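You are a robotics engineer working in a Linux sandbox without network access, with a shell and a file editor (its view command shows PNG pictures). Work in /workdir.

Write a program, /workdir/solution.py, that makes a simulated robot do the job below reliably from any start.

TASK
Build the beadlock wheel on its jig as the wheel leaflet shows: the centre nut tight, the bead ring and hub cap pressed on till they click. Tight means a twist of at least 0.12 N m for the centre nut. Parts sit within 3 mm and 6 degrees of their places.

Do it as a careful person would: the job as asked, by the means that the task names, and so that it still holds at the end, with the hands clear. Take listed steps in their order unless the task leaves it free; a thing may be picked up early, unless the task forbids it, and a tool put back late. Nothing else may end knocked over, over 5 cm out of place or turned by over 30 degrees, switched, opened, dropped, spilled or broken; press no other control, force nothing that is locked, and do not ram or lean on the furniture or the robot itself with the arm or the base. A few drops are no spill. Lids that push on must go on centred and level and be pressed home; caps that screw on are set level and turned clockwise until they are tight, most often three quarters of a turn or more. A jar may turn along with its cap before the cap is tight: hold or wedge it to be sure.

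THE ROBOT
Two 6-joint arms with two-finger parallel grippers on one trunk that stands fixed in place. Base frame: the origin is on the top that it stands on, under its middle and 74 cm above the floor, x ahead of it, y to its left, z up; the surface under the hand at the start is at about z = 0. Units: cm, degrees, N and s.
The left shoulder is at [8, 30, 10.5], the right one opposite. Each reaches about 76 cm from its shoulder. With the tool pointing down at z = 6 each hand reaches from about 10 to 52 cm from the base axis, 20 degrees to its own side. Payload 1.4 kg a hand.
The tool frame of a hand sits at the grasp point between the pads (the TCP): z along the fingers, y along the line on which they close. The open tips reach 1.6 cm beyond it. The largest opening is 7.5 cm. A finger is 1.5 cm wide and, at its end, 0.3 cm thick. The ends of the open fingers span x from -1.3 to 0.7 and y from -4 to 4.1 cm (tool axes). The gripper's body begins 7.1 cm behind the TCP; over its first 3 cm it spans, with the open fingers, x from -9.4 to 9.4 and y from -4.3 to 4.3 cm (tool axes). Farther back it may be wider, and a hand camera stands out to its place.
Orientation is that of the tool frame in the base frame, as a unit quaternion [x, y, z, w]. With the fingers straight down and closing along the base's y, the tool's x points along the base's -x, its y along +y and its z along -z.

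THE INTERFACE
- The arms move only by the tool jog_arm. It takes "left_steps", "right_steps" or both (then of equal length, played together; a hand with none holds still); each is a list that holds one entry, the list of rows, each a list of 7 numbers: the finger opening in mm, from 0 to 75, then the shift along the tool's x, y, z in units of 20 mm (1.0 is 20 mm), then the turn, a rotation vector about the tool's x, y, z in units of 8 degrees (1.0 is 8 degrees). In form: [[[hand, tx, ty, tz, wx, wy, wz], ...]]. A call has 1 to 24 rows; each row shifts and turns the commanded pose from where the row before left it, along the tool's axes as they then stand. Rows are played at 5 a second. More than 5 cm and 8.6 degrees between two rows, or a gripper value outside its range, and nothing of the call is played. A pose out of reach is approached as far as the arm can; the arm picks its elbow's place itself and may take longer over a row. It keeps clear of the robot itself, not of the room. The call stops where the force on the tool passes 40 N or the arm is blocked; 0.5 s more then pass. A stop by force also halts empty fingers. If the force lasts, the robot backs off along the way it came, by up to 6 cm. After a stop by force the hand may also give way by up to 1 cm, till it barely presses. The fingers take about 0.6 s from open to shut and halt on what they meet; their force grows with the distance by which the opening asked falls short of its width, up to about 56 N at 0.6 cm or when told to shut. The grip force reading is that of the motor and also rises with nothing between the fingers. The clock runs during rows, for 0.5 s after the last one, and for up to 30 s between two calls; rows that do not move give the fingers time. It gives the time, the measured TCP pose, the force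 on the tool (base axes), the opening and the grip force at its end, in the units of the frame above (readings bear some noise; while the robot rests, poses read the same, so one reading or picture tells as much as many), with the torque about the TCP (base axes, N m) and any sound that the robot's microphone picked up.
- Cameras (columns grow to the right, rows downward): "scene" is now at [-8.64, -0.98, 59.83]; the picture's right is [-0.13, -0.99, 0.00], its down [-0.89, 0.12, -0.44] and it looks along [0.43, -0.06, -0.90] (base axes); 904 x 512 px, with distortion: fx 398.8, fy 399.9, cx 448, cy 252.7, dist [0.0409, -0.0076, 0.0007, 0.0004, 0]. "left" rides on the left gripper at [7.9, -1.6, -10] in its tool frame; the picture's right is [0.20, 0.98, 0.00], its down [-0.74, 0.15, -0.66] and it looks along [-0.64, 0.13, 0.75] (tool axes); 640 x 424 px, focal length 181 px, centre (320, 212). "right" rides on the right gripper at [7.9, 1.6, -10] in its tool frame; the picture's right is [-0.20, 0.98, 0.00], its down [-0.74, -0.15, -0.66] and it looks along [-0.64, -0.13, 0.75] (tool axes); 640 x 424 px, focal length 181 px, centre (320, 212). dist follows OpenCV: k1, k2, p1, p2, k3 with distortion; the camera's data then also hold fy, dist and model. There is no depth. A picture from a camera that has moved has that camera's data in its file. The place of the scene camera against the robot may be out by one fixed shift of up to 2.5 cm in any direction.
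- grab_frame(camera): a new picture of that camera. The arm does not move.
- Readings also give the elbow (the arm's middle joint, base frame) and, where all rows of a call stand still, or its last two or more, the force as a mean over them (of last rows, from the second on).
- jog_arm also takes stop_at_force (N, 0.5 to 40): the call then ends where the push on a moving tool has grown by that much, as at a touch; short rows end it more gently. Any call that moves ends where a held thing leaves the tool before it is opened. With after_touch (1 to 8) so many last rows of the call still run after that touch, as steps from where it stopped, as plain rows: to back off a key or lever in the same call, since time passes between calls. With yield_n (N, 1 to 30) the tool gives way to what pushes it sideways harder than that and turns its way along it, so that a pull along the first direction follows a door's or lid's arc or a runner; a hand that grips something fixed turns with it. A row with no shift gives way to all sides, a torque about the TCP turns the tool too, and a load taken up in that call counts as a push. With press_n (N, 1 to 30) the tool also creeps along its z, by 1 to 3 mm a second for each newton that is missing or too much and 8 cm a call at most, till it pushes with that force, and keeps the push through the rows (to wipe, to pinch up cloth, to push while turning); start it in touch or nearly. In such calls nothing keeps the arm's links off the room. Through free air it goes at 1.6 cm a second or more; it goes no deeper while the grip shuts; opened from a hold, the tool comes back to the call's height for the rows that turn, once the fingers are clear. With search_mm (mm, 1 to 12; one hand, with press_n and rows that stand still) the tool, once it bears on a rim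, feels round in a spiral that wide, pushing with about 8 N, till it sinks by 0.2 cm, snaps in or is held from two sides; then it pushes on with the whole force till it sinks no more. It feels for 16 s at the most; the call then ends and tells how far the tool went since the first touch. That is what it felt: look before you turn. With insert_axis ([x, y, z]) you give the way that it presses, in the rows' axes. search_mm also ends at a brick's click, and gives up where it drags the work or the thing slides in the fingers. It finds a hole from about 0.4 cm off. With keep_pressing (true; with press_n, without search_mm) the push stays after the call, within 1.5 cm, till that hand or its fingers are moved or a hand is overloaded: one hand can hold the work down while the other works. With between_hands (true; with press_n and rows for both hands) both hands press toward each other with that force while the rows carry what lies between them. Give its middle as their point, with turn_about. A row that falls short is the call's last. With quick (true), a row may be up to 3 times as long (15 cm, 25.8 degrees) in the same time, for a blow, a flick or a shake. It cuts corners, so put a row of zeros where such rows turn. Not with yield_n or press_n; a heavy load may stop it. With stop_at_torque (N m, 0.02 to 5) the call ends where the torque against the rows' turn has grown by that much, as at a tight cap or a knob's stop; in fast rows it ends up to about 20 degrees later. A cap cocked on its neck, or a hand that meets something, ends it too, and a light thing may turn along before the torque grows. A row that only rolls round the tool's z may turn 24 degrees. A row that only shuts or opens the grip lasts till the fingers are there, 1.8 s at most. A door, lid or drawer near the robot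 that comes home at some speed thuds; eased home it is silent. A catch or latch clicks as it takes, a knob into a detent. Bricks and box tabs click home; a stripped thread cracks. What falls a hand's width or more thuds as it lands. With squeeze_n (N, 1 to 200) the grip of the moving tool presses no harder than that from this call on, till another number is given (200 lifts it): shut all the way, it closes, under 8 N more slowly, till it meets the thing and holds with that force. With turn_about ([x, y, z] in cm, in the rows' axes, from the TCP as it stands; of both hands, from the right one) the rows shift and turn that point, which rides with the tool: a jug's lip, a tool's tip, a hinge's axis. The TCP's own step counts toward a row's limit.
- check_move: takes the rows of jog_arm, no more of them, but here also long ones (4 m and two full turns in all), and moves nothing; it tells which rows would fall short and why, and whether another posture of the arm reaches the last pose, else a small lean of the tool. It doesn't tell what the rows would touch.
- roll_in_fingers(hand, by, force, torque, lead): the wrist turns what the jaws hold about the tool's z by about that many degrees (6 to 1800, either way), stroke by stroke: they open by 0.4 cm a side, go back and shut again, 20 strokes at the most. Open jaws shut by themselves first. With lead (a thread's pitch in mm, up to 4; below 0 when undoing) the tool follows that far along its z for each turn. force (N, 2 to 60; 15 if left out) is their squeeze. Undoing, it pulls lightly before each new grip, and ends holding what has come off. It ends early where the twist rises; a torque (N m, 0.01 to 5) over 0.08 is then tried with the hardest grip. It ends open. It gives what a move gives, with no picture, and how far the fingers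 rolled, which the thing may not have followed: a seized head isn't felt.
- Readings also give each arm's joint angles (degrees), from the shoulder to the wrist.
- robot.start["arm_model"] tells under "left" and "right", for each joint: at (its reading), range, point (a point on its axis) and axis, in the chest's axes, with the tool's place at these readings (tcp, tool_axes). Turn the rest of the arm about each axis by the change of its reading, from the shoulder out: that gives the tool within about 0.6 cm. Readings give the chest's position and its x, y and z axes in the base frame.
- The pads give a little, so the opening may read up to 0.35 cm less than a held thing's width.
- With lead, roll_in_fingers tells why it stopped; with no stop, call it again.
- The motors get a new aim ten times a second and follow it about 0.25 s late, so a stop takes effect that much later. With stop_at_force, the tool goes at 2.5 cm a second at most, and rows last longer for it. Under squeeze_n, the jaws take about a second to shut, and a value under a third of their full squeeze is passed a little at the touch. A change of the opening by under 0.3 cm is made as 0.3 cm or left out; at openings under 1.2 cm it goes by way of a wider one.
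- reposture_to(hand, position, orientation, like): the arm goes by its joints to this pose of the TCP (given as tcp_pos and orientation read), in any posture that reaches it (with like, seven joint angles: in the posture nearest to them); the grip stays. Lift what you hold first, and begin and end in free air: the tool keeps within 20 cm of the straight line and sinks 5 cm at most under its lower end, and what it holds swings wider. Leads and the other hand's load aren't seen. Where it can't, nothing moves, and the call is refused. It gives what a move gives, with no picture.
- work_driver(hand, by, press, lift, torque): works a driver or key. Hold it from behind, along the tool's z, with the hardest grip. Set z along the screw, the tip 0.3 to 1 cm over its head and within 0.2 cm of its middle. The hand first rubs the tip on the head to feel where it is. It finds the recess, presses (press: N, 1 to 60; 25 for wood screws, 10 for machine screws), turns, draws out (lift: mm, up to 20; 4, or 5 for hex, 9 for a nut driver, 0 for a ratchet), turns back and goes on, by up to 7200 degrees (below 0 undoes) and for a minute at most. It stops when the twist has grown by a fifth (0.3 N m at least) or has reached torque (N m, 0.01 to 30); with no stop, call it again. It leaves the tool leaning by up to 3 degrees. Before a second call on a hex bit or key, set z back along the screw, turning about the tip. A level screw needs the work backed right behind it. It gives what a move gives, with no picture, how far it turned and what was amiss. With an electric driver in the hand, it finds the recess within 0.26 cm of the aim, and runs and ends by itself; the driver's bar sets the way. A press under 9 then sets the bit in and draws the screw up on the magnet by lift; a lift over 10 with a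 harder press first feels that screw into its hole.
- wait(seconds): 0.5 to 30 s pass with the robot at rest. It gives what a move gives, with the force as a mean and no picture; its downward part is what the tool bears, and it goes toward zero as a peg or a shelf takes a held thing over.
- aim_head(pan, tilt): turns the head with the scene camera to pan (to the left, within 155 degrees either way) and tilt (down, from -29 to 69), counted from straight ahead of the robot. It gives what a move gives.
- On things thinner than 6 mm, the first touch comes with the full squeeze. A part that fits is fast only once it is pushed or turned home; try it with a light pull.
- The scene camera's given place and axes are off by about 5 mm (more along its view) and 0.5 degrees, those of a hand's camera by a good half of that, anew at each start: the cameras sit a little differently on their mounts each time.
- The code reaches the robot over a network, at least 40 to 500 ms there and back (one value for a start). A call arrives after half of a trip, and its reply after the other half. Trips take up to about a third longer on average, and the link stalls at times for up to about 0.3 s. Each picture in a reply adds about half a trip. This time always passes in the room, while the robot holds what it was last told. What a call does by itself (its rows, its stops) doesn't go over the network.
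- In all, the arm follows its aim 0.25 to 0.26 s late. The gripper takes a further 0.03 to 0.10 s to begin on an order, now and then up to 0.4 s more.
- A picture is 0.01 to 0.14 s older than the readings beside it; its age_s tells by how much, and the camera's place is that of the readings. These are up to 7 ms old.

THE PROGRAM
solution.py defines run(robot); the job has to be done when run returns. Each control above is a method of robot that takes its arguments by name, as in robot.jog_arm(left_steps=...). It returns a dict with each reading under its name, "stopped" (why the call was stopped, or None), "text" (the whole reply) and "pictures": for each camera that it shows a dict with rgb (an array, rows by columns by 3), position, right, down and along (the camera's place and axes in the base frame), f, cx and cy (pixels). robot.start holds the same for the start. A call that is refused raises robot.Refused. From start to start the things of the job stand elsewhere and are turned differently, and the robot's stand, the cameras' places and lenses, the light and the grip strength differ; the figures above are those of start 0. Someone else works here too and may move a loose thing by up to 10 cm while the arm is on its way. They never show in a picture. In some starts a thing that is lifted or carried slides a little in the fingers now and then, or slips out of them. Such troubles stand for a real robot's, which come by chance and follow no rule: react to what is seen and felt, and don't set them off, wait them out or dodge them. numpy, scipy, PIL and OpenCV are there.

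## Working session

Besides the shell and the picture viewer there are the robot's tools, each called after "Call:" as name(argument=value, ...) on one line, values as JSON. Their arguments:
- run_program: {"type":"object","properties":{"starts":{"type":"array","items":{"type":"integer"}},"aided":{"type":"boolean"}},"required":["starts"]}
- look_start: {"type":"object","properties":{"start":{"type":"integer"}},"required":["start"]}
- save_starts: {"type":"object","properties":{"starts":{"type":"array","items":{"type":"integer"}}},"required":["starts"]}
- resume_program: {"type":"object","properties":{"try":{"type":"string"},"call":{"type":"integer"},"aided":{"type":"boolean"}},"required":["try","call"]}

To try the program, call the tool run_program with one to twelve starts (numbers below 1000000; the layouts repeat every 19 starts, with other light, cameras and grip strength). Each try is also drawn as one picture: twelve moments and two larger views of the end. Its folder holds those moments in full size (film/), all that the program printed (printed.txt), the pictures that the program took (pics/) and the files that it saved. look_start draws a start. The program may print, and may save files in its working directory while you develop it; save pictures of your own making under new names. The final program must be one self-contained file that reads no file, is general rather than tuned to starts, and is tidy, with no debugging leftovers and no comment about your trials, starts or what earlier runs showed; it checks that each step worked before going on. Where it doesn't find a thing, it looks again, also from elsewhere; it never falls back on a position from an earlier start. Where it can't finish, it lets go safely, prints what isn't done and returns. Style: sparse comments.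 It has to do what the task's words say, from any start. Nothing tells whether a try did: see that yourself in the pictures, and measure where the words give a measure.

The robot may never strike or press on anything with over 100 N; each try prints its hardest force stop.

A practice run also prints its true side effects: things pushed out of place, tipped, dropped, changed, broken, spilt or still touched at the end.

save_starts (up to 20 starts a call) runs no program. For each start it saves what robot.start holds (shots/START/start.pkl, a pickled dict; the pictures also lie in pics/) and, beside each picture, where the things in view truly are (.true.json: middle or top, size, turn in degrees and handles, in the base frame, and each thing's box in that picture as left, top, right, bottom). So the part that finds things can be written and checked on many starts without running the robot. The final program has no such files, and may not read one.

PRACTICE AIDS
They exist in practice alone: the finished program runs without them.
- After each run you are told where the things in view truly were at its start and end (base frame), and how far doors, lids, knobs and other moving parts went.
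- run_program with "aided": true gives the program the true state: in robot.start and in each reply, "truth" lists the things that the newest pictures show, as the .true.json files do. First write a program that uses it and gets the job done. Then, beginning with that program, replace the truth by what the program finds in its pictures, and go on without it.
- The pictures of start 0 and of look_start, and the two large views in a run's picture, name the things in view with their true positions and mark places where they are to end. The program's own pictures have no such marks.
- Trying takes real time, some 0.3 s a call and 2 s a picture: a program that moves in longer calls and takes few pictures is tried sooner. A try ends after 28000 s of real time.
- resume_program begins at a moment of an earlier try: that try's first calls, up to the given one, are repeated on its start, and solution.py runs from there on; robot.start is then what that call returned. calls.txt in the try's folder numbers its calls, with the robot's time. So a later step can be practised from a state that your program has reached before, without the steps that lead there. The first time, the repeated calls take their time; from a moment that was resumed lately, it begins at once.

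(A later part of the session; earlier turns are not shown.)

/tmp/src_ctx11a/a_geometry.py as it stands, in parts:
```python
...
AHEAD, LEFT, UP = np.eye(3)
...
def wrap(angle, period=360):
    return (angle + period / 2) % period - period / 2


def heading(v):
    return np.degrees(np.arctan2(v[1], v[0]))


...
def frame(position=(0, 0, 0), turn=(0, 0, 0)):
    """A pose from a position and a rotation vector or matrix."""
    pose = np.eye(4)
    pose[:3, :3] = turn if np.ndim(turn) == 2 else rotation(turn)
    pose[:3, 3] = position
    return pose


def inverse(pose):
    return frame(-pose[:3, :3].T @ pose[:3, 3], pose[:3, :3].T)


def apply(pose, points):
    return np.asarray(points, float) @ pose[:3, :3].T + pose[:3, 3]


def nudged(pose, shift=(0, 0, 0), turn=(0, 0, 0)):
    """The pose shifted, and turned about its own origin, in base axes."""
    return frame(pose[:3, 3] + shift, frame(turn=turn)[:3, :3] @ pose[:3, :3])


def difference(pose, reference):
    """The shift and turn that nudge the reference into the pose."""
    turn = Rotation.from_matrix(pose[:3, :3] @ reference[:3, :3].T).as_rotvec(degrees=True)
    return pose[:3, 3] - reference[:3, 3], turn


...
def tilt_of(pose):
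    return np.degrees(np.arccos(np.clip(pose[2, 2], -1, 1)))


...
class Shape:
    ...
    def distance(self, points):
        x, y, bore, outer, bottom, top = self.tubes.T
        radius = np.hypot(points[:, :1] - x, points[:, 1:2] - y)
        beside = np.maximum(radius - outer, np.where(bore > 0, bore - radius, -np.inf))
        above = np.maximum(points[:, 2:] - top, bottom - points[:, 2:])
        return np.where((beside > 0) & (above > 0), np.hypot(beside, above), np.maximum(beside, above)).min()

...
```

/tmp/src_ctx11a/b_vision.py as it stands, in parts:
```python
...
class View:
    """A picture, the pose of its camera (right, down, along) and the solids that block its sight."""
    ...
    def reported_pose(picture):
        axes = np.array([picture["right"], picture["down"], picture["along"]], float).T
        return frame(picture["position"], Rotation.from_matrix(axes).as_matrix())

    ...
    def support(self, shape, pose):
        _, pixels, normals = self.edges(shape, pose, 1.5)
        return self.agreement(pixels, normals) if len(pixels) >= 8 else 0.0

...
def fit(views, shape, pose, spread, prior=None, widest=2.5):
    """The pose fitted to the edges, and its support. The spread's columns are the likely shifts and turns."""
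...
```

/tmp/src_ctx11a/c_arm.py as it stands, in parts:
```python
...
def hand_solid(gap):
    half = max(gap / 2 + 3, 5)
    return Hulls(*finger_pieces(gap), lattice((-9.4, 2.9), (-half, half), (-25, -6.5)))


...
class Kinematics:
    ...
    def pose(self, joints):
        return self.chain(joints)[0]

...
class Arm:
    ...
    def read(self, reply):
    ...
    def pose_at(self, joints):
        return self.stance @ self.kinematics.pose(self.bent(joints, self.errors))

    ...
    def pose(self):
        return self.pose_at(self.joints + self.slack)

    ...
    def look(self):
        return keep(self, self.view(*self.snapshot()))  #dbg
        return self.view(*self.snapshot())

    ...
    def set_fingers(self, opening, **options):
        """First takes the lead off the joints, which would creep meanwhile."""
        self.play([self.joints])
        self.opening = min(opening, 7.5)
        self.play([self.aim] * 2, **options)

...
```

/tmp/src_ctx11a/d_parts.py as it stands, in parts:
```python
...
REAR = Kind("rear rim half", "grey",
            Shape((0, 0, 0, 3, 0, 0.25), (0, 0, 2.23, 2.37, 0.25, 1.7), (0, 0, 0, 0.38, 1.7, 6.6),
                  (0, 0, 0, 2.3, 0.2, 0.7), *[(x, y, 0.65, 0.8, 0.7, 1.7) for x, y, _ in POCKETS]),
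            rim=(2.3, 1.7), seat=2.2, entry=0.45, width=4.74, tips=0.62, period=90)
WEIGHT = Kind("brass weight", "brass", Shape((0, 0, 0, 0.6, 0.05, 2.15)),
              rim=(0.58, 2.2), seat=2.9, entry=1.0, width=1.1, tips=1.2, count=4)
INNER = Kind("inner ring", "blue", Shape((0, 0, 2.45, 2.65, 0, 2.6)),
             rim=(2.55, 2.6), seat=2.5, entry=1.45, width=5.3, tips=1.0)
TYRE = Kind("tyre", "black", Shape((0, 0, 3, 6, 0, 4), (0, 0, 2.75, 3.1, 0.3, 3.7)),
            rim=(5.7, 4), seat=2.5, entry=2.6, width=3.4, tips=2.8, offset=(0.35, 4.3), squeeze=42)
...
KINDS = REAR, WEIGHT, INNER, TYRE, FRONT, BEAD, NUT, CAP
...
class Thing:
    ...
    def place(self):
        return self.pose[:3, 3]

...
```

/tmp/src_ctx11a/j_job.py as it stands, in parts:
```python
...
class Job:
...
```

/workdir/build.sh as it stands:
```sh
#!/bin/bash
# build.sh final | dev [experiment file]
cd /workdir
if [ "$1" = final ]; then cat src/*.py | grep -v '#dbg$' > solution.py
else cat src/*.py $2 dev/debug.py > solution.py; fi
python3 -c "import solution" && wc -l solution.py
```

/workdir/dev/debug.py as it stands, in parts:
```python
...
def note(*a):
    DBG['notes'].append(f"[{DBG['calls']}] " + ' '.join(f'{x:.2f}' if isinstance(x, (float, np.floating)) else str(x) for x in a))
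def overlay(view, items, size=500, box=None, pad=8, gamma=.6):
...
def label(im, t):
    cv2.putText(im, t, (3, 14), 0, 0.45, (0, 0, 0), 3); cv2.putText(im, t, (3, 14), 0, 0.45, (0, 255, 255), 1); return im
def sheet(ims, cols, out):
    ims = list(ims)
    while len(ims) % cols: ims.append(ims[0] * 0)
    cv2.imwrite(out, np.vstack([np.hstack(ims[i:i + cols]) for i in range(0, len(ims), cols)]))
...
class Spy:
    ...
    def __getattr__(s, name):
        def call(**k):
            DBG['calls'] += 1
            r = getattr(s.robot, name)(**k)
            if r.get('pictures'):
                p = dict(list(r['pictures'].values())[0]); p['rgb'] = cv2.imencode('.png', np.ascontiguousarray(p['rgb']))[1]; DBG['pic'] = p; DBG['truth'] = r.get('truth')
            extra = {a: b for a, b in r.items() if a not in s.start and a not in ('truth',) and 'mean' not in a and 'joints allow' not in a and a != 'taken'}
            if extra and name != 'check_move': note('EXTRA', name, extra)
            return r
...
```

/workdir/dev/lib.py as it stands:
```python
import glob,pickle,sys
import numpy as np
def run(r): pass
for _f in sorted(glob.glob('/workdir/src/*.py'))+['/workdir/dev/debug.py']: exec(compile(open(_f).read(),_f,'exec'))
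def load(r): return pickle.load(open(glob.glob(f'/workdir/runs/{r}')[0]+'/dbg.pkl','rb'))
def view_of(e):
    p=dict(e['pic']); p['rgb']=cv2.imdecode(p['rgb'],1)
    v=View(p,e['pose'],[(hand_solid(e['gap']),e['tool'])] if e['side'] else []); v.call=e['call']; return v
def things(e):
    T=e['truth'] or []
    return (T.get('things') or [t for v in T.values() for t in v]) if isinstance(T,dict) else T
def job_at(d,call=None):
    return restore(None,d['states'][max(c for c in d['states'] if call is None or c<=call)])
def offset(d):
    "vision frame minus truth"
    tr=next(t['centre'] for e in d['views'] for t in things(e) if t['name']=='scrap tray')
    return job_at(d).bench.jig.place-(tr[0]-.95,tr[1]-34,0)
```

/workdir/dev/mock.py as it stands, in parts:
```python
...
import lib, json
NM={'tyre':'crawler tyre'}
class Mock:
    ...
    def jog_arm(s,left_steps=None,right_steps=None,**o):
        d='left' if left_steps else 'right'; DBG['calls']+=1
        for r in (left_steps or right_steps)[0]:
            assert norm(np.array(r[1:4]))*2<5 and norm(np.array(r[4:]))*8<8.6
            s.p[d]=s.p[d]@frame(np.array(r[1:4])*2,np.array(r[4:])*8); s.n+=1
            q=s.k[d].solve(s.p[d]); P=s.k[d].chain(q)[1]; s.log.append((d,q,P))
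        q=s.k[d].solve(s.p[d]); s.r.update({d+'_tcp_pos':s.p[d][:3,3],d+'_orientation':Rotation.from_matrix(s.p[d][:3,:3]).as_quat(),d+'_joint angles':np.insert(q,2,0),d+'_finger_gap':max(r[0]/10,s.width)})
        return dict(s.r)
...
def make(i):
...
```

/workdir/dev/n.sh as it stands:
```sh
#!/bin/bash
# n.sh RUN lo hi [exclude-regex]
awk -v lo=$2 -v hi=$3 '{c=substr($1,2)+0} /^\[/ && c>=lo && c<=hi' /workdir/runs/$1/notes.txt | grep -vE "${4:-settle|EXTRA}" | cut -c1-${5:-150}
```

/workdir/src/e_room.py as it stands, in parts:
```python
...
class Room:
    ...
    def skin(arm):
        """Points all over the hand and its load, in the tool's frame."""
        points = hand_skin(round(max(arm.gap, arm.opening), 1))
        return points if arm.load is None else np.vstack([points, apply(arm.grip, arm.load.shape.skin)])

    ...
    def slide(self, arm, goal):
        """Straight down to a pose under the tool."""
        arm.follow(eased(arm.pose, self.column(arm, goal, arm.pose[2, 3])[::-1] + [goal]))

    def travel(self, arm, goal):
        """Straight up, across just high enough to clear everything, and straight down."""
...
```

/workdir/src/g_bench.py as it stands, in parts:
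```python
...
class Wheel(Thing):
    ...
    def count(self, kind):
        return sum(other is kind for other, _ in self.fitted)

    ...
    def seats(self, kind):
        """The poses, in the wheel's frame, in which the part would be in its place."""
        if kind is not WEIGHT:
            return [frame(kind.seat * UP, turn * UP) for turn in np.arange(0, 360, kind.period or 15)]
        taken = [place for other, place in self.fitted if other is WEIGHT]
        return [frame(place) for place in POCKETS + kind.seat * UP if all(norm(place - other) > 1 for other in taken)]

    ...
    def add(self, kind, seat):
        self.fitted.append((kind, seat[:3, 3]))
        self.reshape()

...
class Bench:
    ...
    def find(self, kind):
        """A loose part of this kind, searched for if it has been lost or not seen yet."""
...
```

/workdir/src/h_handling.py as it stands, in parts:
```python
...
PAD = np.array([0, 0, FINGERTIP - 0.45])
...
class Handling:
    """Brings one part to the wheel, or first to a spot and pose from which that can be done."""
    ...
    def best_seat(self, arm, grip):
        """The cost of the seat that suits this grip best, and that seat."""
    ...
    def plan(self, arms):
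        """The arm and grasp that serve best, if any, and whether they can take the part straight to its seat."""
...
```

View /workdir/runs/055_start124/film.png

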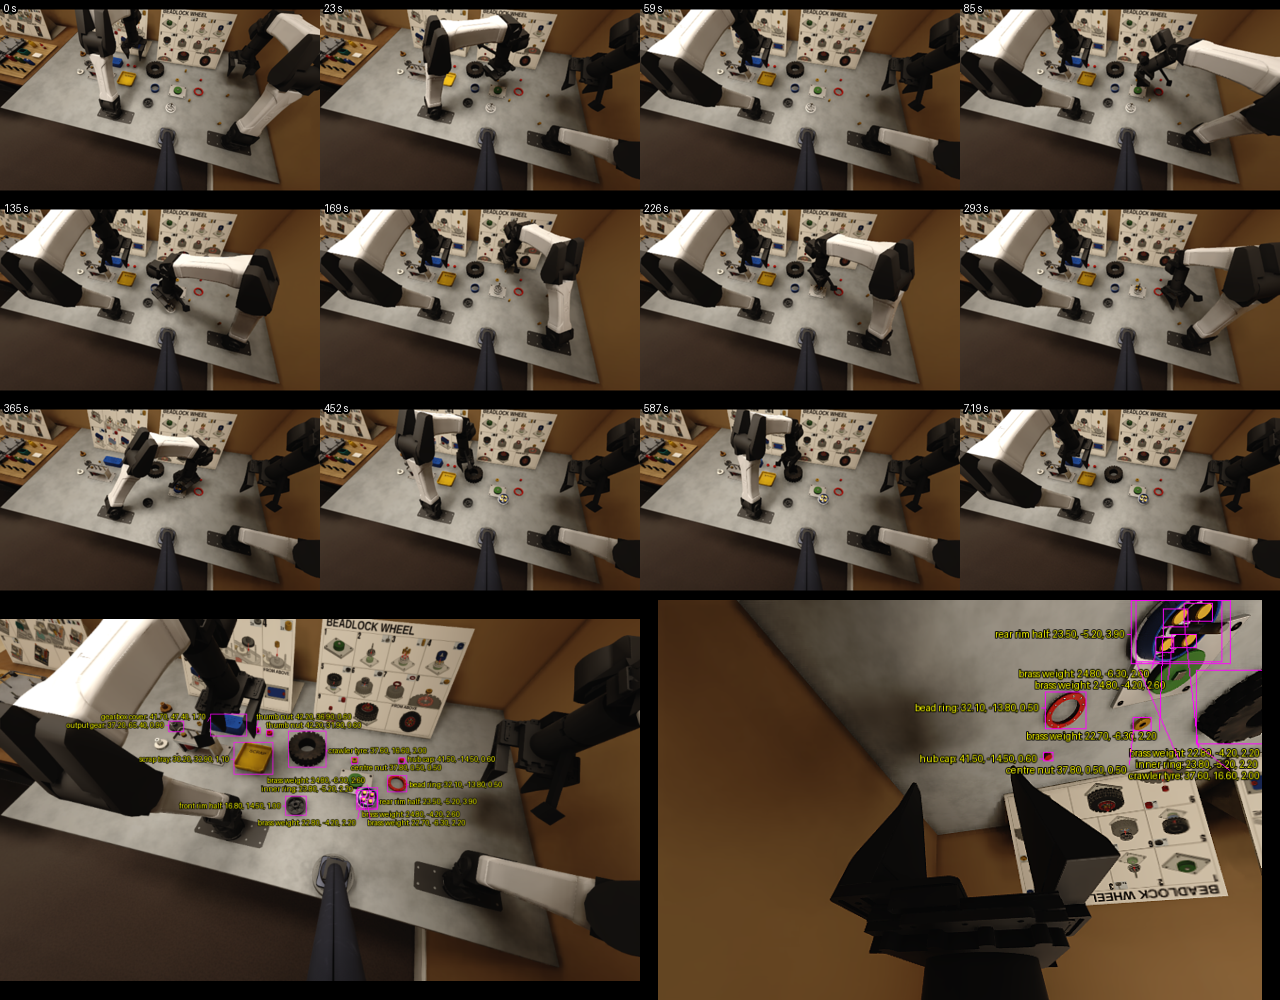

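```bash
cd /workdir; ls runs/055_start124/pics | grep png | tr '\n' ' '; cat dev/pics.py; sed -n 1,3p runs/055_start124/calls.txt | cut -c1-200; grep -n grab_frame runs/055_start124/calls.txt | cut -c1-60 | tail -42 | tr '\n' ';'
```

```text
000_left.png 000_right.png 000_scene.png 004_scene.png 007_left.png 009_left.png 012_left.png 015_left.png 017_left.png 020_left.png 022_left.png 025_left.png 027_left.png 030_left.png 036_right.png 040_right.png 043_right.png 045_right.png 048_right.png 050_right.png 053_right.png 055_right.png 058_right.png 060_right.png 066_right.png 072_right.png 076_right.png 085_right.png 087_right.png 094_right.png 097_right.png 099_right.png 109_right.png 115_right.png 121_right.png 123_right.png 125_right.png 135_right.png 138_right.png 145_right.png 149_right.png 151_right.png 164_right.png 173_right.png 187_right.png 191_right.png 193_right.png 204_right.png 207_left.png 213_left.png 216_left.png 225_left.png 227_left.png 234_left.png 238_left.png 250_left.png 255_left.png 259_left.png 270_left.png 276_left.png 279_left.png 291_left.png 296_left.png 299_left.png 311_left.png 318_left.png 322_left.png 334_left.png 339_left.png 343_left.png 356_left.png 361_left.png 366_left.png 377_left.png 382_left.png 387_left.png 398_left.png 404_left.png 407_left.png "pics.py RUN lo hi: crops round the fingers of a final-build run"
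import sys,glob,cv2,os,numpy as np
ims=[]
for f in sorted(glob.glob(f'/workdir/runs/{sys.argv[1]}/pics/*.png')):
    n=os.path.basename(f)
    if int(sys.argv[2])<=int(n[:3])<=int(sys.argv[3]) and 'scene' not in n:
        im=cv2.resize(cv2.imread(f)[92:292,220:420],(250,250),interpolation=cv2.INTER_CUBIC); im=(255*(im/255)**.7).astype('u1')
        cv2.putText(im,n[:5],(3,14),0,.45,(0,255,255),1); ims.append(im)
while len(ims)%6: ims.append(ims[0]*0)
cv2.imwrite('/workdir/v/a.png',np.vstack([np.hstack(ims[i:i+6]) for i in range(0,len(ims),6)]))
1 4.5 s jog_arm
2 8.8 s jog_arm
3 9.0 s grab_frame
110:110 237.5 s grab_frame;112:112 244.2 s grab_frame;119:119 255.2 s grab_frame;122:122 262.3 s grab_frame;124:124 265.0 s grab_frame;136:136 284.8 s grab_frame;144:144 296.9 s grab_frame;158:158 305.8 s grab_frame;161:161 313.1 s grab_frame;163:163 315.8 s grab_frame;173:173 333.4 s grab_frame;176:176 344.5 s grab_frame;181:181 351.3 s grab_frame;184:184 358.5 s grab_frame;192:192 369.6 s grab_frame;194:194 375.7 s grab_frame;200:200 384.5 s grab_frame;204:204 393.1 s grab_frame;215:215 413.6 s grab_frame;220:220 420.9 s grab_frame;223:223 428.6 s grab_frame;234:234 449.3 s grab_frame;239:239 456.9 s grab_frame;242:242 464.3 s grab_frame;253:253 484.8 s grab_frame;258:258 491.7 s grab_frame;261:261 499.4 s grab_frame;272:272 521.5 s grab_frame;278:278 530.7 s grab_frame;282:282 540.3 s grab_frame;293:293 563.0 s grab_frame;298:298 569.9 s grab_frame;302:302 578.9 s grab_frame;314:314 603.0 s grab_frame;319:319 610.2 s grab_frame;323:323 621.3 s grab_frame;334:334 645.2 s grab_frame;339:339 652.3 s grab_frame;343:343 662.2 s grab_frame;354:354 683.1 s grab_frame;359:359 690.3 s grab_frame;362:362 698.0 s grab_frame;
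```

```bash
cd /workdir/dev; python - <<'E'
import cv2,numpy as np
ims=[]
for n in (216,225,227,234,238,250):
    im=cv2.imread(f'../runs/055_start124/pics/{n}_left.png'); im=(255*(im/255)**.6).astype('u1'); cv2.putText(im,str(n),(3,14),0,.5,(0,255,255),1); ims.append(im)
cv2.imwrite('../v/a.png',np.vstack([np.hstack(ims[i:i+2]) for i in (0,2,4)]))
E
sed -n 184,206p ../runs/055_start124/calls.txt | tr '\n' ';'
```

```text
184 358.5 s grab_frame;185 361.0 s jog_arm;186 362.9 s jog_arm;187 363.8 s jog_arm;188 365.1 s jog_arm;189 367.2 s jog_arm;190 368.1 s jog_arm;191 369.4 s jog_arm;192 369.6 s grab_frame;193 375.5 s jog_arm;194 375.7 s grab_frame;195 377.9 s jog_arm;196 379.9 s jog_arm;197 382.0 s jog_arm;198 382.9 s jog_arm;199 384.4 s jog_arm;200 384.5 s grab_frame;201 390.5 s jog_arm;202 391.4 s jog_arm;203 392.9 s jog_arm;204 393.1 s grab_frame;205 394.4 s jog_arm;206 395.6 s jog_arm;
```

View /workdir/v/a.png

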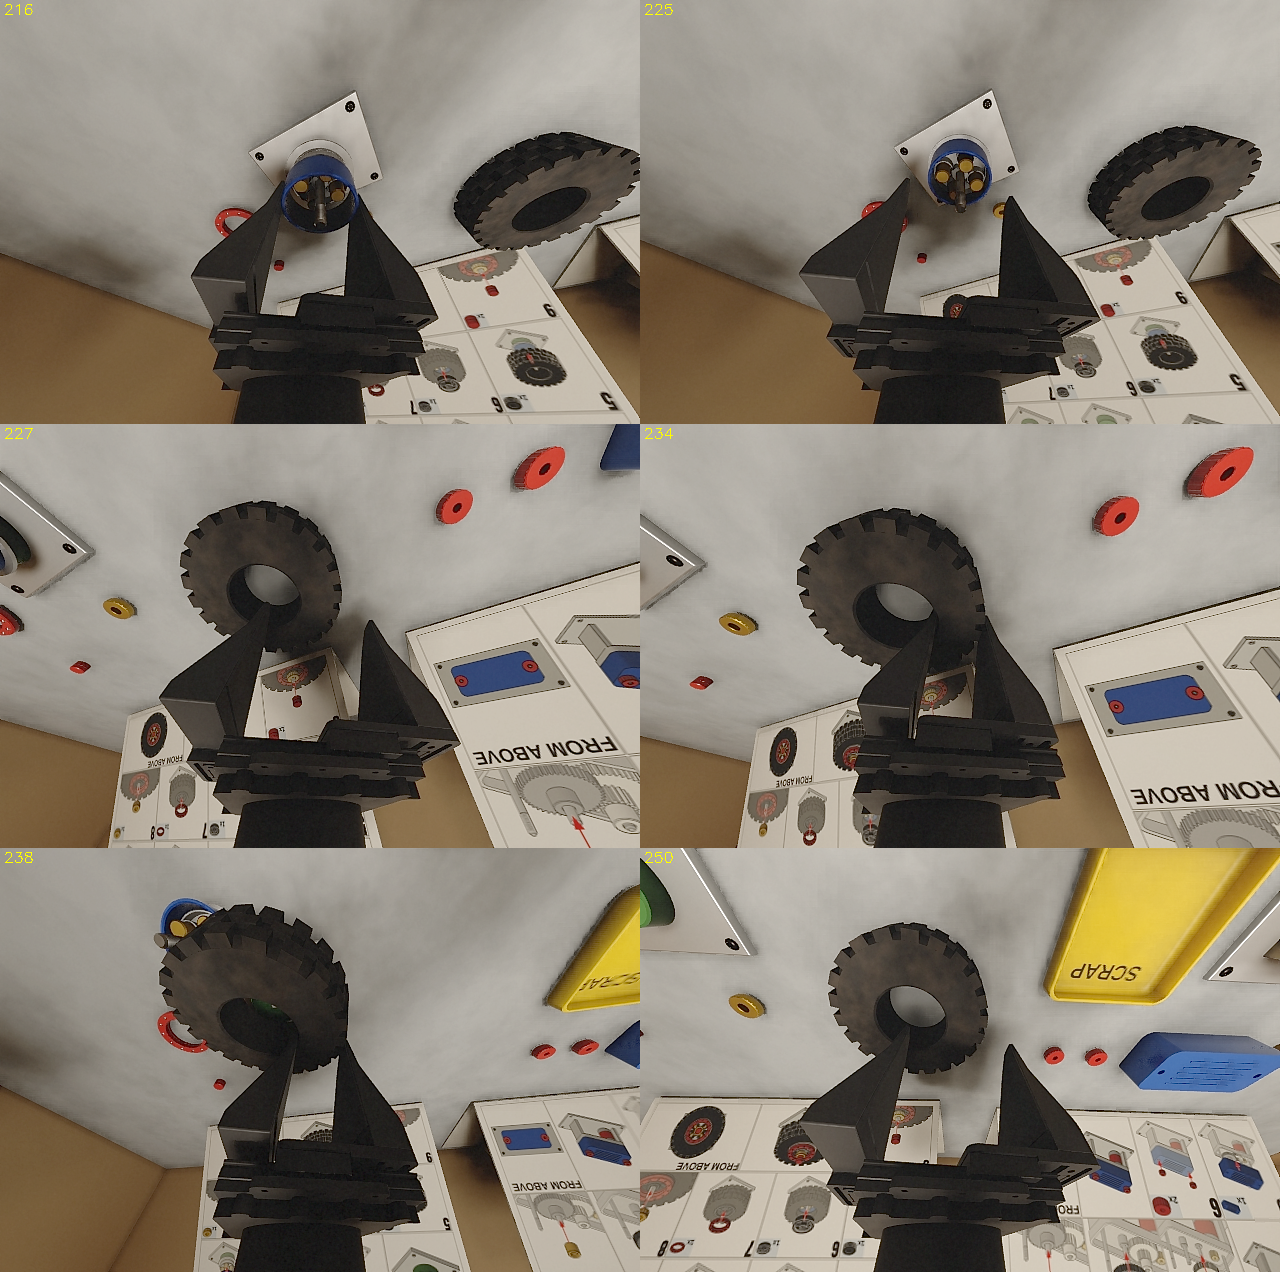

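```bash
cd /workdir/dev; cat ../runs/055_start124/pics/238_left.json; echo; cat > t.py <<'E'
from lib import *
import json
st=pickle.load(open('/workdir/shots/10/start.pkl','rb'))
R=sys.argv[1]; ims=[]
def get(n):
    f=glob.glob(f'../runs/{R}/pics/{n}_*.json')[0]; side=f.split('_')[-1][:-5]
    p=json.load(open(f)); p['rgb']=cv2.imread(f[:-4]+'png')[...,::-1]
    tool=frame(st[side+'_tcp_pos'],Rotation.from_quat(st[side+'_orientation']).as_matrix())
    mount=inverse(tool)@View.reported_pose(st['pictures'][side])
    cam=View.reported_pose(p); tool=cam@inverse(mount)
    return View(p,cam,[(hand_solid(3.4),tool)]),tool
for a,b in zip(sys.argv[2::2],sys.argv[3::2]):
    v,tool=get(a)
    best=max((fit([v],TYRE.shape,frame(apply(tool,(-.35,s*4.3,4.4)),(0,0,0)),[.5,.5,.5,4,4,4],widest=12) for s in (-1,1)),key=lambda e:e[1])
    grip=inverse(tool)@best[0]; print(a,'tool',tool[:3,3],'tyre',best[0][:3,3],'tilt',round(tilt_of(best[0]),1),round(best[1],2))
    ims.append(label(overlay(v,[(TYRE.shape,best[0])],400),a))
    v,tool=get(b); exp=tool@grip; pad=apply(tool,PAD)
    c=[]
    for tx in (-20,-10,0,10,20):
        for ty in (-30,-20,-10,0,10,20,30):
            p=tool@frame(PAD,(tx,ty,0))@frame(-PAD)@grip
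            c.append(fit([v],TYRE.shape,p,[.5,.5,.5,6,6,6],widest=9))
    p,s=max(c,key=lambda e:e[1]); d=difference(p,exp)
    print('  ',b,'tool',tool[:3,3],'shift',d[0],'turn(tool)',np.cross(exp[:3,2],p[:3,2])@tool[:3,:3]*57.3,'low',round(Thing(TYRE.shape,p).skin[:,2].min()-Thing(TYRE.shape,exp).skin[:,2].min(),2),round(s,2),round(v.support(TYRE.shape,exp),2))
    ims.append(label(overlay(v,[(TYRE.shape,p),(TYRE.shape,exp)],400),b))
sheet(ims[:6],2,'../v/a.png')
E
python t.py 055_start124 234 238 255 259 276 279 296 299 318 322
```

```text
{"position": [22.37, 4.24, 19.98], "right": [0.161, 0.9869, -0.0124], "down": [0.7431, -0.113, 0.6595], "along": [0.6495, -0.1154, -0.7515], "f": 180.8, "cx": 320.0, "cy": 212.0, "age_s": 0.029}
234 tool [43.91 20.33  4.44] tyre [41.66 16.7   0.25] tilt 1.5 0.36
   238 tool [30.3   2.77 10.15] shift [-1.13  0.83 -0.67] turn(tool) [-2.92 18.9  -0.25] low -2.67 0.15 0.02
255 tool [36.93 21.21  4.59] tyre [36.57 16.95  0.23] tilt 1.2 0.39
   259 tool [30.3   2.74 10.19] shift [-0.01 -0.03 -0.09] turn(tool) [ 0.77 -1.97 -0.01] low -0.0 0.34 0.34
276 tool [35.55 20.29  4.69] tyre [37.46 16.42  0.22] tilt 0.4 0.35
   279 tool [30.32  2.76 10.33] shift [-0.02  0.   -0.03] turn(tool) [ 0.78 -0.95  0.  ] low -0.05 0.34 0.33
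296 tool [41.46 18.56  4.56] tyre [37.63 16.72  0.22] tilt 1.5 0.38
   299 tool [30.41  2.69 10.15] shift [-0.01 -0.01 -0.  ] turn(tool) [ 0.4   0.17 -0.02] low -0.02 0.32 0.32
318 tool [33.92 18.75  4.55] tyre [37.39 16.19  0.26] tilt 1.4 0.35
   322 tool [30.51  2.81 10.3 ] shift [-0.01 -0.01 -0.06] turn(tool) [ 0.45 -1.88  0.  ] low -0.05 0.35 0.34
```

View /workdir/v/a.png

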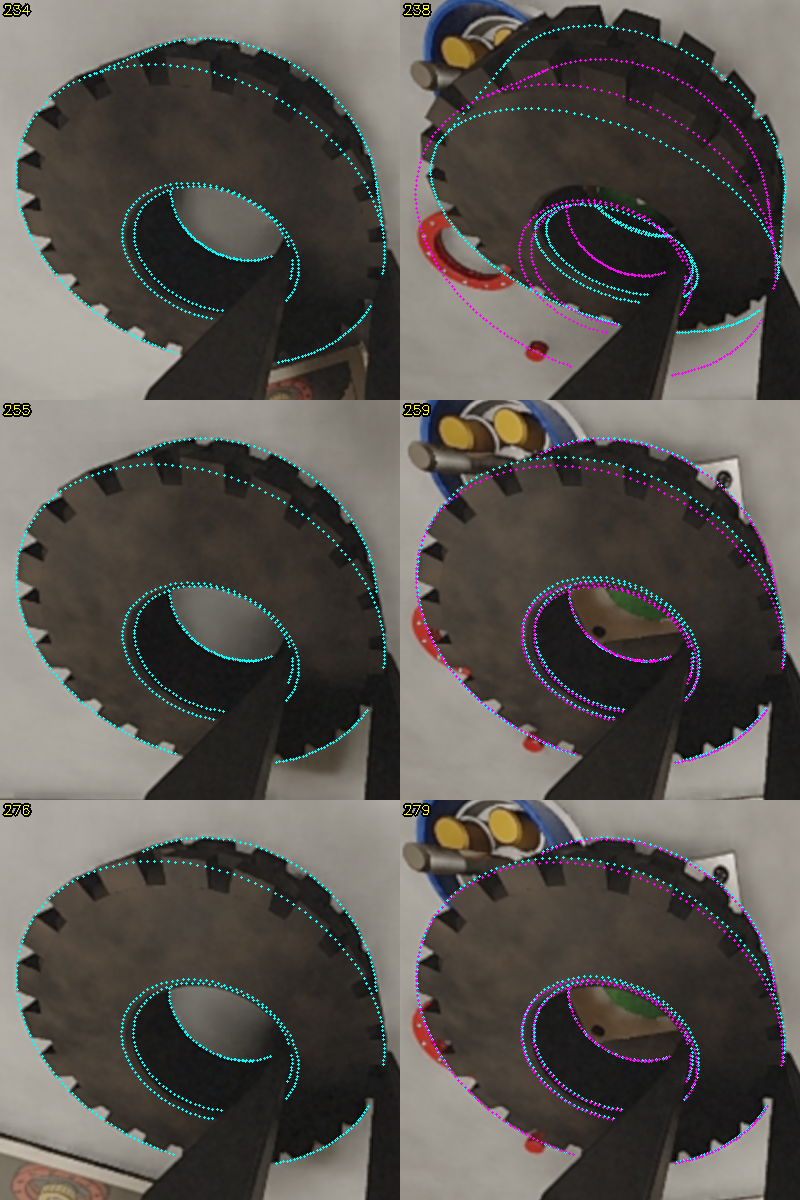

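```bash
cd /workdir/dev; grep -H "slid\|left the tool\|slipped" ../runs/0[3-5]*/printed.txt | sed 's/..\/runs\///; s/\/printed.txt:Trouble://' | cut -c1-110; cat truth.py; cat > t2.py <<'E'
from mock import *
for i in map(int,sys.argv[1:]):
    m,job=make(i); b,room=job.bench,job.room
    for k in (REAR,WEIGHT,INNER):
        for part in [p for p in b.loose if p.kind is k]: room.things.remove(part); b.wheel.add(k,b.wheel.seats(k)[0])
    k=TYRE; part=b.find(k); h=Handling(b,part); arm,g,direct=h.plan(b.workers)
    room.travel(arm,nudged(g,h.look_rise*UP)); room.slide(arm,g); m.width=k.width; arm.set_fingers(0); arm.load=part; arm.grip=inverse(arm.pose)@part.pose
    seat=h.best_seat(arm,arm.grip)[1]; goal=b.wheel.pose@seat@inverse(arm.grip); m.log.clear(); room.travel(arm,nudged(goal,(k.entry+.6)*UP))
    for d,q,P in m.log:
        p=arm.pose_at(q); T=Thing(TYRE.shape,p@arm.grip)
        print(q.round(0),p[:3,3].round(1),'tyre',T.place.round(1),'tilt %.0f'%tilt_of(T.pose),'gap %.1f'%T.distance(b.wheel.place+np.outer(np.arange(5,8.81,.2),UP)))
E
python t2.py 10
```

```text
033_start4 the tyre slid in the fingers.
033_start4 the hub cap slid in the fingers.
033_start4 the hub cap slid in the fingers.
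033_start4 the hub cap slid in the fingers.
034_start17 stopped in row 3 (left hand): the held thing left the tool; the commanded pose is now the measured
035_start21 the tyre slid in the fingers.
035_start29 stopped in row 11 (left hand): the held thing left the tool; the commanded pose is now the measure
035_start29 stopped in row 5 (left hand): the held thing left the tool; the commanded pose is now the measured
036_start20 stopped in row 6 (right hand): the held thing left the tool; the commanded pose is now the measure
036_start20 stopped in row 10 (right hand): the held thing left the tool; the commanded pose is now the measur
037_start26 stopped in row 8 (left hand): the held thing left the tool; the commanded pose is now the measured
037_start26 stopped in row 8 (left hand): the held thing left the tool; the commanded pose is now the measured
037_start26 stopped in row 7 (left hand): the held thing left the tool; the commanded pose is now the measured
037_start34 the inner ring slid in the fingers.
037_start34 stopped in row 9 (right hand): the held thing left the tool; the commanded pose is now the measure
037_start34 the tyre slid in the fingers.
037_start36 stopped in row 7 (right hand): the held thing left the tool; the commanded pose is now the measure
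039_start47 stopped in row 14 (right hand): the held thing left the tool; the commanded pose is now the measur
042_start44 stopped in row 2 (left hand): the held thing left the tool; the commanded pose is now the measured
042_start46 stopped in row 8 (right hand): the held thing left the tool; the commanded pose is now the measure
045_start54 stopped in row 8 (left hand): the held thing left the tool; the commanded pose is now the measured
045_start60 stopped in row 2 (left hand): the held thing left the tool; the commanded pose is now the measured
048_start75 stopped in row 6 (left hand): the held thing left the tool; the commanded pose is now the measured
048_start75 the tyre slid in the fingers.
052_start113 stopped in row 8 (left hand): the held thing left the tool; the commanded pose is now the measure
052_start114 the brass weight slid in the fingers.
052_start114 stopped in row 6 (right hand): the held thing left the tool; the commanded pose is now the measur
055_start123 the brass weight slid in the fingers.
import sys,pickle,glob,numpy as np
d=pickle.load(open(glob.glob(f'/workdir/runs/{sys.argv[1]}')[0]+'/dbg.pkl','rb'))
lo,hi=(map(int,sys.argv[2:4]) if len(sys.argv)>3 else (0,9999)); last={}
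for e in d['views']:
    T=e['truth'] or []
    if isinstance(T,dict): T=T.get('things') or [t for v in T.values() for t in v]
    out=[]
    for t in T:
        k=t['name']; c=(*t['centre'],t.get('yaw',0)/50)
        L=last.setdefault(k,[])
        if not any(np.abs(np.array(c)-o).max()<.06 for o in (L if 'weight' in k or 'thumb' in k else L[-1:])):
            if L and ('weight' not in k or len(L)>=4) and 'thumb' not in k: out.append(f"{k[:7]} {t['centre']} {t.get('yaw'):.0f} t{t.get('tilt')}"+(f" {t['size']}" if '-s' in sys.argv else ''))
            L.append(c)
    if out and lo<=e['call']<=hi: print(e['call'],' | '.join(out))
[13. 32. 78. 68. 90.  8.] [41.9 21.2  5.4] tyre [41.9 16.7  1. ] tilt 0 gap 15.8
[13. 32. 76. 70. 90.  8.] [41.9 21.2  6.2] tyre [41.9 16.7  1.8] tilt 0 gap 15.8
[13. 32. 76. 70. 90.  8.] [41.9 21.2  6.4] tyre [41.9 16.7  1.9] tilt 0 gap 15.8
[16. 32. 77. 70. 90.  9.] [41.1 19.3  6.2] tyre [40.9 14.8  1.8] tilt 0 gap 13.7
[19. 32. 76. 71. 90. 11.] [40.7 17.5  6.7] tyre [40.5 13.   2.3] tilt 0 gap 12.0
[21. 31. 76. 71. 90. 12.] [39.8 15.9  6.6] tyre [39.5 11.4  2.2] tilt 0 gap 10.2
[24. 31. 75. 72. 90. 14.] [39.2 14.2  7.3] tyre [38.8  9.7  2.8] tilt 0 gap 8.4
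[27. 31. 75. 73. 90. 15.] [38.4 12.6  7.8] tyre [37.9  8.1  3.3] tilt 0 gap 6.6
[29. 31. 66. 81. 90. 17.] [37.4 11.1 11.5] tyre [36.8  6.6  7.1] tilt 0 gap 4.8
[32. 27. 64. 84. 90. 18.] [36.1  9.7 14.9] tyre [35.6  5.1 10.6] tilt 4 gap 3.4
[34. 26. 64. 84. 90. 20.] [35.   8.3 15.2] tyre [34.4  3.7 10.9] tilt 4 gap 2.3
[37. 26. 65. 83. 90. 21.] [33.9  6.9 15. ] tyre [33.2  2.3 10.7] tilt 4 gap 1.8
[40. 26. 65. 83. 90. 23.] [32.7  5.7 15. ] tyre [31.9  1.  10.7] tilt 4 gap 1.9
[42. 25. 66. 83. 90. 24.] [31.4  4.4 14.9] tyre [30.5 -0.2 10.7] tilt 4 gap 2.3
[44. 27. 64. 85. 90. 25.] [30.7  3.7 14.7] tyre [29.7 -0.8 10.3] tilt 3 gap 2.9
[45. 28. 64. 85. 90. 25.] [30.3  3.3 14.5] tyre [29.3 -1.2 10.2] tilt 2 gap 3.1
[45. 28. 63. 85. 90. 26.] [30.1  3.1 14.5] tyre [29.  -1.3 10.1] tilt 2 gap 2.9
[45. 27. 65. 84. 90. 26.] [30.1  3.1 14.2] tyre [29.1 -1.4  9.9] tilt 2 gap 2.8
[45. 30. 65. 84. 90. 26.] [30.4  3.1 12.5] tyre [29.2 -1.2  8. ] tilt 0 gap 2.6
[45. 29. 68. 81. 90. 26.] [30.4  3.1 11.7] tyre [29.2 -1.2  7.2] tilt 0 gap 2.6
[45. 29. 70. 79. 90. 26.] [30.4  3.1 10.9] tyre [29.2 -1.2  6.4] tilt 0 gap 2.6
[45. 29. 71. 78. 90. 26.] [30.4  3.1 10.6] tyre [29.2 -1.2  6.1] tilt 0 gap 2.6
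[45. 29. 71. 78. 90. 26.] [30.4  3.1 10.4] tyre [29.2 -1.2  6. ] tilt 0 gap 2.6
[45. 29. 72. 78. 90. 26.] [30.4  3.1 10.4] tyre [29.2 -1.2  5.9] tilt 0 gap 2.6
[45. 29. 72. 78. 90. 26.] [30.4  3.1 10.4] tyre [29.2 -1.2  5.9] tilt 0 gap 2.6
```

```bash
cd /workdir/dev; cat > t2.py <<'E'
from lib import *
NM={'tyre':'crawler tyre'}
ims=[]
for r in ('033_start4','035_start21','037_start34','048_start75'):
    d=load(r); off=offset(d)
    for l in d['notes']:
        if 'slid in' in l:
            c=int(l[1:l.index(']')]); k=[k for k in KINDS if k.name in l][0]
            es=[e for e in d['views'] if e['call']<=c][-2:]
            out=[]
            for e in es:
                t=[t for t in things(e) if t['name']==NM.get(k.name,k.name)]
                if t: out.append(f"{e['call']} {apply(inverse(e['tool']),t[0]['centre']+off)} tilt {t[0].get('tilt')} yaw {wrap(t[0]['yaw']-heading(e['tool'][:,1])):.0f} z{e['tool'][2,3]:.1f}")
            print(r,k.name,*out,sep=' | ')
            if k is TYRE:
                for e in es: ims.append(label(overlay(view_of(e),[(k.shape,e['tool']@es[1]['grip'])],320),f"{r} {e['call']}"))
sheet(ims,4,'../v/a.png')
E
python t2.py
```

```text
033_start4 | tyre | 295 [-0.28  4.26  2.6 ] tilt 0 yaw 57 z4.6 | 298 [-0.25  4.37  2.71] tilt 3 yaw 57 z10.1
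033_start4 | hub cap | 625 [-0.08 -0.03  1.39] tilt 0 yaw -80 z11.4 | 630 [-0.07 -0.02  1.39] tilt 2 yaw -81 z11.2
033_start4 | hub cap | 647 [ 0.25 -0.    1.29] tilt 0 yaw -50 z1.9 | 650 [-0.04 -0.07  1.35] tilt 1 yaw -50 z11.4
033_start4 | hub cap | 667 [0.2  0.22 1.28] tilt 0 yaw -94 z1.9 | 670 [0.09 0.01 1.34] tilt 0 yaw -95 z11.1
035_start21 | tyre | 193 [-1.11 -4.22  2.52] tilt 0 yaw 34 z4.5 | 196 [-0.25 -4.34  2.71] tilt 4 yaw 32 z10.1
037_start34 | inner ring | 172 [-0.07  0.03  1.23] tilt 0 yaw 45 z2.5 | 174 [ 0.04 -0.05  2.79] tilt 0 yaw 45 z8.1
037_start34 | tyre | 223 [-0.33 -4.16  2.25] tilt 0 yaw -0 z4.2 | 227 [-0.15 -4.35  2.56] tilt 6 yaw 0 z10.0
048_start75 | tyre | 216 [-0.5  -4.08  2.52] tilt 0 yaw 17 z4.5 | 220 [-0.27 -4.45  2.64] tilt 4 yaw 15 z10.0
```

View /workdir/v/a.png

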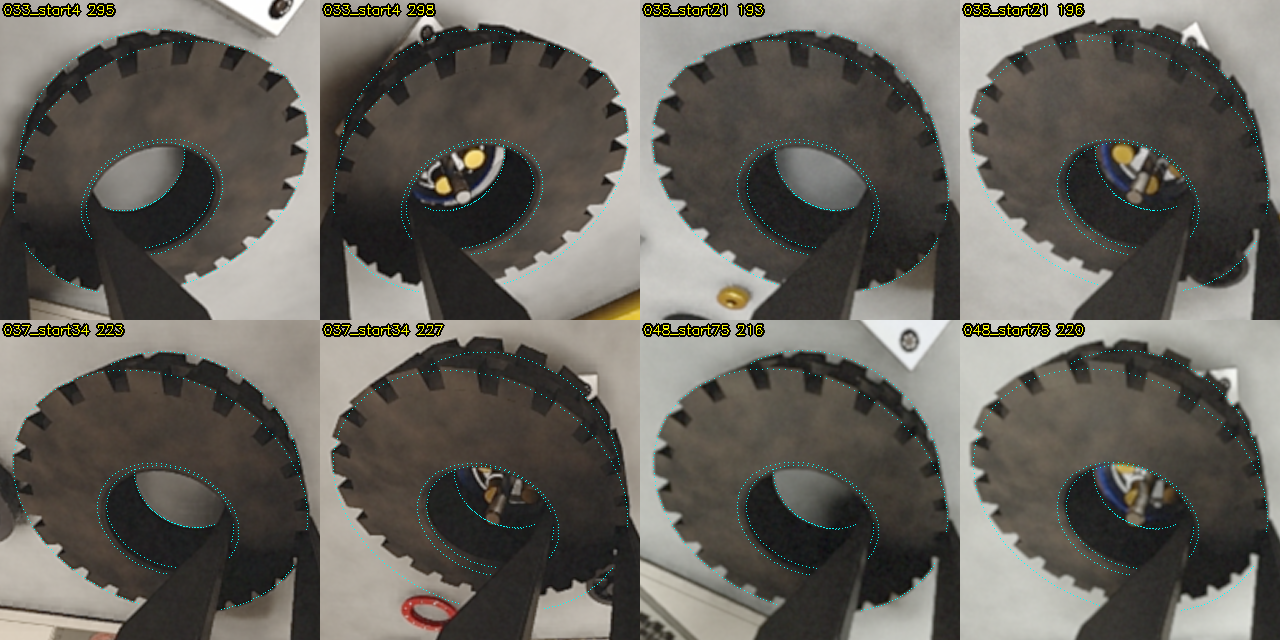

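```bash
cd /workdir; cat > exp/totyre.py <<'E'
_steps = Job.steps_left
Job.steps_left = lambda s: [] if s.bench.wheel.count(TYRE) else _steps(s)
Job.TRIES = 3
E
./build.sh dev exp/totyre.py
```

```text
2159 solution.py
```

Call:
run_program(starts=[124], aided=true)

```text
start 124: the program ran to its end; ended at 463 s after 230 calls; force stops 0; side effects: none; picture: runs/056_start124/film.png
truly, at the start (base frame, cm): rear rim half middle [17.2, 0.9, 3.3], turned -71.0 degrees; brass weight middle [14.3, -25.6, 1.1], turned -47.0 degrees; brass weight middle [46.6, -3.8, 1.1], turned -40.0 degrees; brass weight middle [24.2, -8.9, 1.1], turned 65.0 degrees; brass weight middle [33.1, -30.6, 1.1], turned -144.0 degrees; inner ring middle [27.5, 13.1, 1.3], turned 59.0 degrees; crawler tyre middle [41.8, 16.7, 2.0], turned 134.0 degrees; front rim half middle [16.8, 14.5, 1.0], turned 151.0 degrees; bead ring middle [32.1, -13.8, 0.5], turned -132.0 degrees; centre nut middle [37.8, 0.5, 0.5], turned 42.0 degrees; hub cap middle [41.5, -14.5, 0.6], turned -2.0 degrees; thumb nut middle [42.2, 31.9, 0.6], turned -90.0 degrees; thumb nut middle [42.2, 36.9, 0.6], turned -90.0 degrees; scrap tray middle [30.2, 32.9, 1.1], turned -90.0 degrees; gearbox cover middle [41.7, 47.4, 1.7], turned -90.0 degrees; gearbox leaflet middle [63.1, 48.4, 13.3], turned -90.0 degrees
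truly, at the end (base frame, cm): rear rim half middle [29.2, -1.1, 5.5], turned -91.0 degrees; brass weight middle [30.2, -2.2, 4.0], turned -121.0 degrees; brass weight middle [30.2, -0.1, 4.0], turned -27.0 degrees; brass weight middle [28.1, -2.2, 4.0], turned 88.0 degrees; brass weight middle [28.2, -0.1, 4.0], turned -54.0 degrees; inner ring middle [29.2, -1.2, 3.8], turned 42.0 degrees; crawler tyre middle [29.3, -1.2, 4.5], turned 116.0 degrees; front rim half middle [16.8, 14.5, 1.0], turned 151.0 degrees; bead ring middle [32.1, -13.8, 0.5], turned -132.0 degrees; hub cap middle [41.5, -14.5, 0.6], turned -2.0 degrees; scrap tray middle [30.2, 32.9, 1.1], turned -90.0 degrees; thumb nut middle [42.2, 31.9, 0.6], turned -90.0 degrees; thumb nut middle [42.2, 36.9, 0.6], turned -90.0 degrees; gearbox cover middle [41.7, 47.4, 1.7], turned -90.0 degrees; output gear middle [37.2, 65.4, 0.9], turned -90.0 degrees; gearbox leaflet middle [63.1, 48.4, 13.3], turned -90.0 degrees
Trouble: the brass weight does not seem to be in its place.
The wheel is built.
calls 230 pics 58 cpu 52
```

```bash
cd /workdir/dev; ./n.sh 056_start124 85 999 "track" | cut -c1-150 | grep -n -i -B12 -A12 "does not seem" | head -50; ./n.sh 056_start124 205 999 "track" | cut -c1-170 | tail -22; python truth.py 056_start124 80 999 | cut -c1-160
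```

```text
23-[116] plan brass weight right True 0.89 pitch 0.00 [  4.  13. 114.  55.  89. -37.]
24-[118]   settle [-0.06 -0.14  0.26] [ 0.04 -0.13 -0.33]
25-[120] gripped 1.07 22.40 [ 0.09 -0.12  0.67]
26-[121]   grip [-0.4 -0.2  0. ] [ 0.  0. -0.] 0.19 1.07
27-[124]   grip [-1.   0.2 -0.7] [0. 0. 0.] 0.17 1.07
28-[126]   wheel [-0.01  0.84 -0.49] -1.11 0.39
29-[126]   settle [ 0.58 -1.06  0.47] [ 0.05 -0.08 -0.49]
30-[127]   settle [1.07 0.09 1.64] [-0.12 -0.07 -0.37]
31-[128]   settle [-0.21 -0.19 -0.82] [-0.15  0.1   0.06]
32-[129]   work 0 1.42 -> [-0.1  0.2  2.7] [-0.4 -0.3  0.5] 1.07
33-[130]   work 0 0.27 -> [-0.3  0.4  0.1] [-0.1  0.1  2.7] 1.07
34-[136] seated brass weight [ 0.9 -0.4 -0.1] [ 0.2  0.3 -0. ] 0.03 0.01
35:[136] TROUBLE the brass weight does not seem to be in its place
36-[136] ===== again
37-[146]   located brass weight [28.21  0.16  4.03] 8.53 0.31 False True
38-[146] ===== fit the brass weight
39-[149]   check right hand would fall short: row 2 (row 2: the arm would meet the robot's body; short by 1.4 cm and 0.0 degrees; no clear posture reache
40-[150]   check every row is in reach
41-[151]   check every row is in reach
42-[152]   check every row is in reach
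43-[153]   check every row is in reach
44-[153] plan brass weight right True 8.68 pitch 32.00 [ 25.  11. 132.  71.  89.   2.]
45-[156]   check right hand would fall short: row 2 (row 2: the arm would meet the robot's body; short by 1.8 cm and 0.0 degrees; no clear posture reache
46-[157]   check right hand would fall short: row 2 (row 2: the arm would meet the robot's body; short by 2.2 cm and 0.0 degrees; no clear posture reache
47-[158]   check right hand would fall short: row 2 (row 2: the arm would meet the robot's body; short by 1.2 cm and 0.0 degrees; no clear posture reache
[205] seated inner ring [-0.7  0.9  0.3] [0.3 0.1 0. ] 0.38 0.27
[205] ===== fit the tyre
[205] plan tyre left True 0.77 pitch 0.00 [13. 33. 81. 66. 90.  7.]
[207] plan tyre left True 0.27 pitch 0.00 [13. 33. 81. 66. 90.  7.]
[209]   settle [0.93 0.3  0.48] [-0.09 -0.18  0.23]
[211] gripped 3.40 38.90 [1.52 0.21 0.99]
[212]   grip [ 0.5  0.2 -0. ] [0.  0.  0.3] 0.39 3.40
[216]   grip [-0.  -0.1  0.2] [-0.   0.  -0.5] 0.34 3.40
[216]   wheel [-0.6   0.38 -0.13] -2.18 0.26
[216]   settle [ 1.42  0.29 -2.02] [ 0.43 -0.05  0.58]
[217]   settle [ 0.14  0.89 -0.71] [ 0.47 -0.02  0.39]
[218]   settle [ 0.76 -0.2   1.66] [-0.13 -0.26 -0.24]
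[219]   settle [-0.29  0.11 -1.07] [0.17 0.21 0.08]
[220]   work 0 2.99 -> [-0.  -0.3 17.6] [ 0.3 -0.6 -1. ] 3.38
[221]   work 0 1.76 -> [-0.  -0.   3.5] [-0.4 -0.2 -0.6] 3.38
[222]   work 0 0.35 -> [0.1 0.1 0.2] [ 0.3 -0.8  3.9] 3.38
[228] seated tyre [-0.4 -0.1  1. ] [0.3 0.4 0. ] 0.30 0.29
[228] ===== end
88 brass w [30.3, -0.1, 4.0] -26 t0
101 brass w [24.2, -8.8, 1.1] 65 t0
103 brass w [28.3, -2.2, 10.7] 91 t0
105 brass w [28.0, -2.3, 5.5] 91 t0
114 brass w [28.1, -2.2, 4.0] 89 t0
124 brass w [28.2, 0.0, 10.4] -54 t1
126 brass w [28.3, -0.2, 5.5] -54 t0
136 brass w [28.2, -0.1, 4.0] -54 t0
172 brass w [30.3, -2.1, 10.6] -119 t0
174 brass w [30.1, -2.2, 5.7] -119 t0
183 brass w [30.2, -2.1, 4.0] -121 t0 | brass w [30.2, -0.1, 4.0] -26 t0 | brass w [28.1, 0.0, 4.0] -54 t0
192 inner r [27.4, 13.0, 1.3] 59 t0
195 inner r [29.2, -1.2, 5.8] 41 t0
205 brass w [28.1, -2.1, 4.0] 89 t0 | inner r [29.2, -1.0, 3.8] 42 t0
212 crawler [41.8, 16.8, 2.0] 134 t0
216 crawler [29.5, -1.1, 7.3] 117 t0
228 rear ri [29.1, -1.2, 5.6] -91 t1 | brass w [30.2, -2.2, 4.0] -122 t1 | brass w [30.2, -0.2, 4.1] -27 t1 | brass w [28.0, -2.2, 4.0] 88 t1 | brass w [28.1, -
230 rear ri [29.2, -1.1, 5.5] -91 t0 | inner r [29.2, -1.2, 3.8] 42 t0 | crawler [29.3, -1.2, 4.5] 116 t0
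```

```bash
cd /workdir; cat resume.sh; cat > exp/watch.py <<'E'
def _build(s):
    arm = s.room.arms[0]
    for a in s.room.arms: a.read(a.robot.start); a.aim = a.joints
    arm.opening = 0
    part = s.bench.find(TYRE); h = Handling(s.bench, part)
    arm.load, arm.grip = part, inverse(arm.pose) @ part.pose
    arm.grip[1, 3] = np.sign(arm.grip[1, 3]) * 4.3
    note('grip', arm.grip[:3, 3], arm.joints, arm.gap, arm.robot.start['left_grip_force'])
    play = arm.play
    def chunks(aims, **o):
        for k in range(0, len(aims), CH):
            play(aims[k:k + CH], **o); arm.look()
            t = [t for t in (DBG['truth'] if isinstance(DBG['truth'], list) else DBG['truth'].get('things') or [t for v in DBG['truth'].values() for t in v]) if t['name'] in ('crawler tyre', 'rear rim half')]
            print(k, arm.pose[:3, 3], round(180 - tilt_of(arm.pose)), arm.force, arm.gap, [(x['name'][:4], x['centre'], x.get('tilt')) for x in t])
    CH = 4
    arm.play = chunks
    _, seat = h.best_seat(arm, arm.grip)
    s.room.travel(arm, nudged(h.wheel.pose @ seat @ inverse(arm.grip), 3.2 * UP))
Job.build = _build
Job.stand_back = lambda s: None
E
./resume.sh 056_start124 205 exp/watch.py
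```

```text
#!/bin/bash
# resume.sh TRY CALL [exp]: dev build that resumes from a checkpoint
cd /workdir; python3 - "$@" <<'P'
import sys,pickle
d=pickle.load(open(f'runs/{sys.argv[1]}/dbg.pkl','rb')); c=int(sys.argv[2])
open('/tmp/res.py','w').write((open(sys.argv[3]).read() if len(sys.argv)>3 else '')+f"\nRESUME={d['states'][c]!r}\nRESUME_AT={c}\n")
P
./build.sh dev /tmp/res.py
2179 solution.py
```

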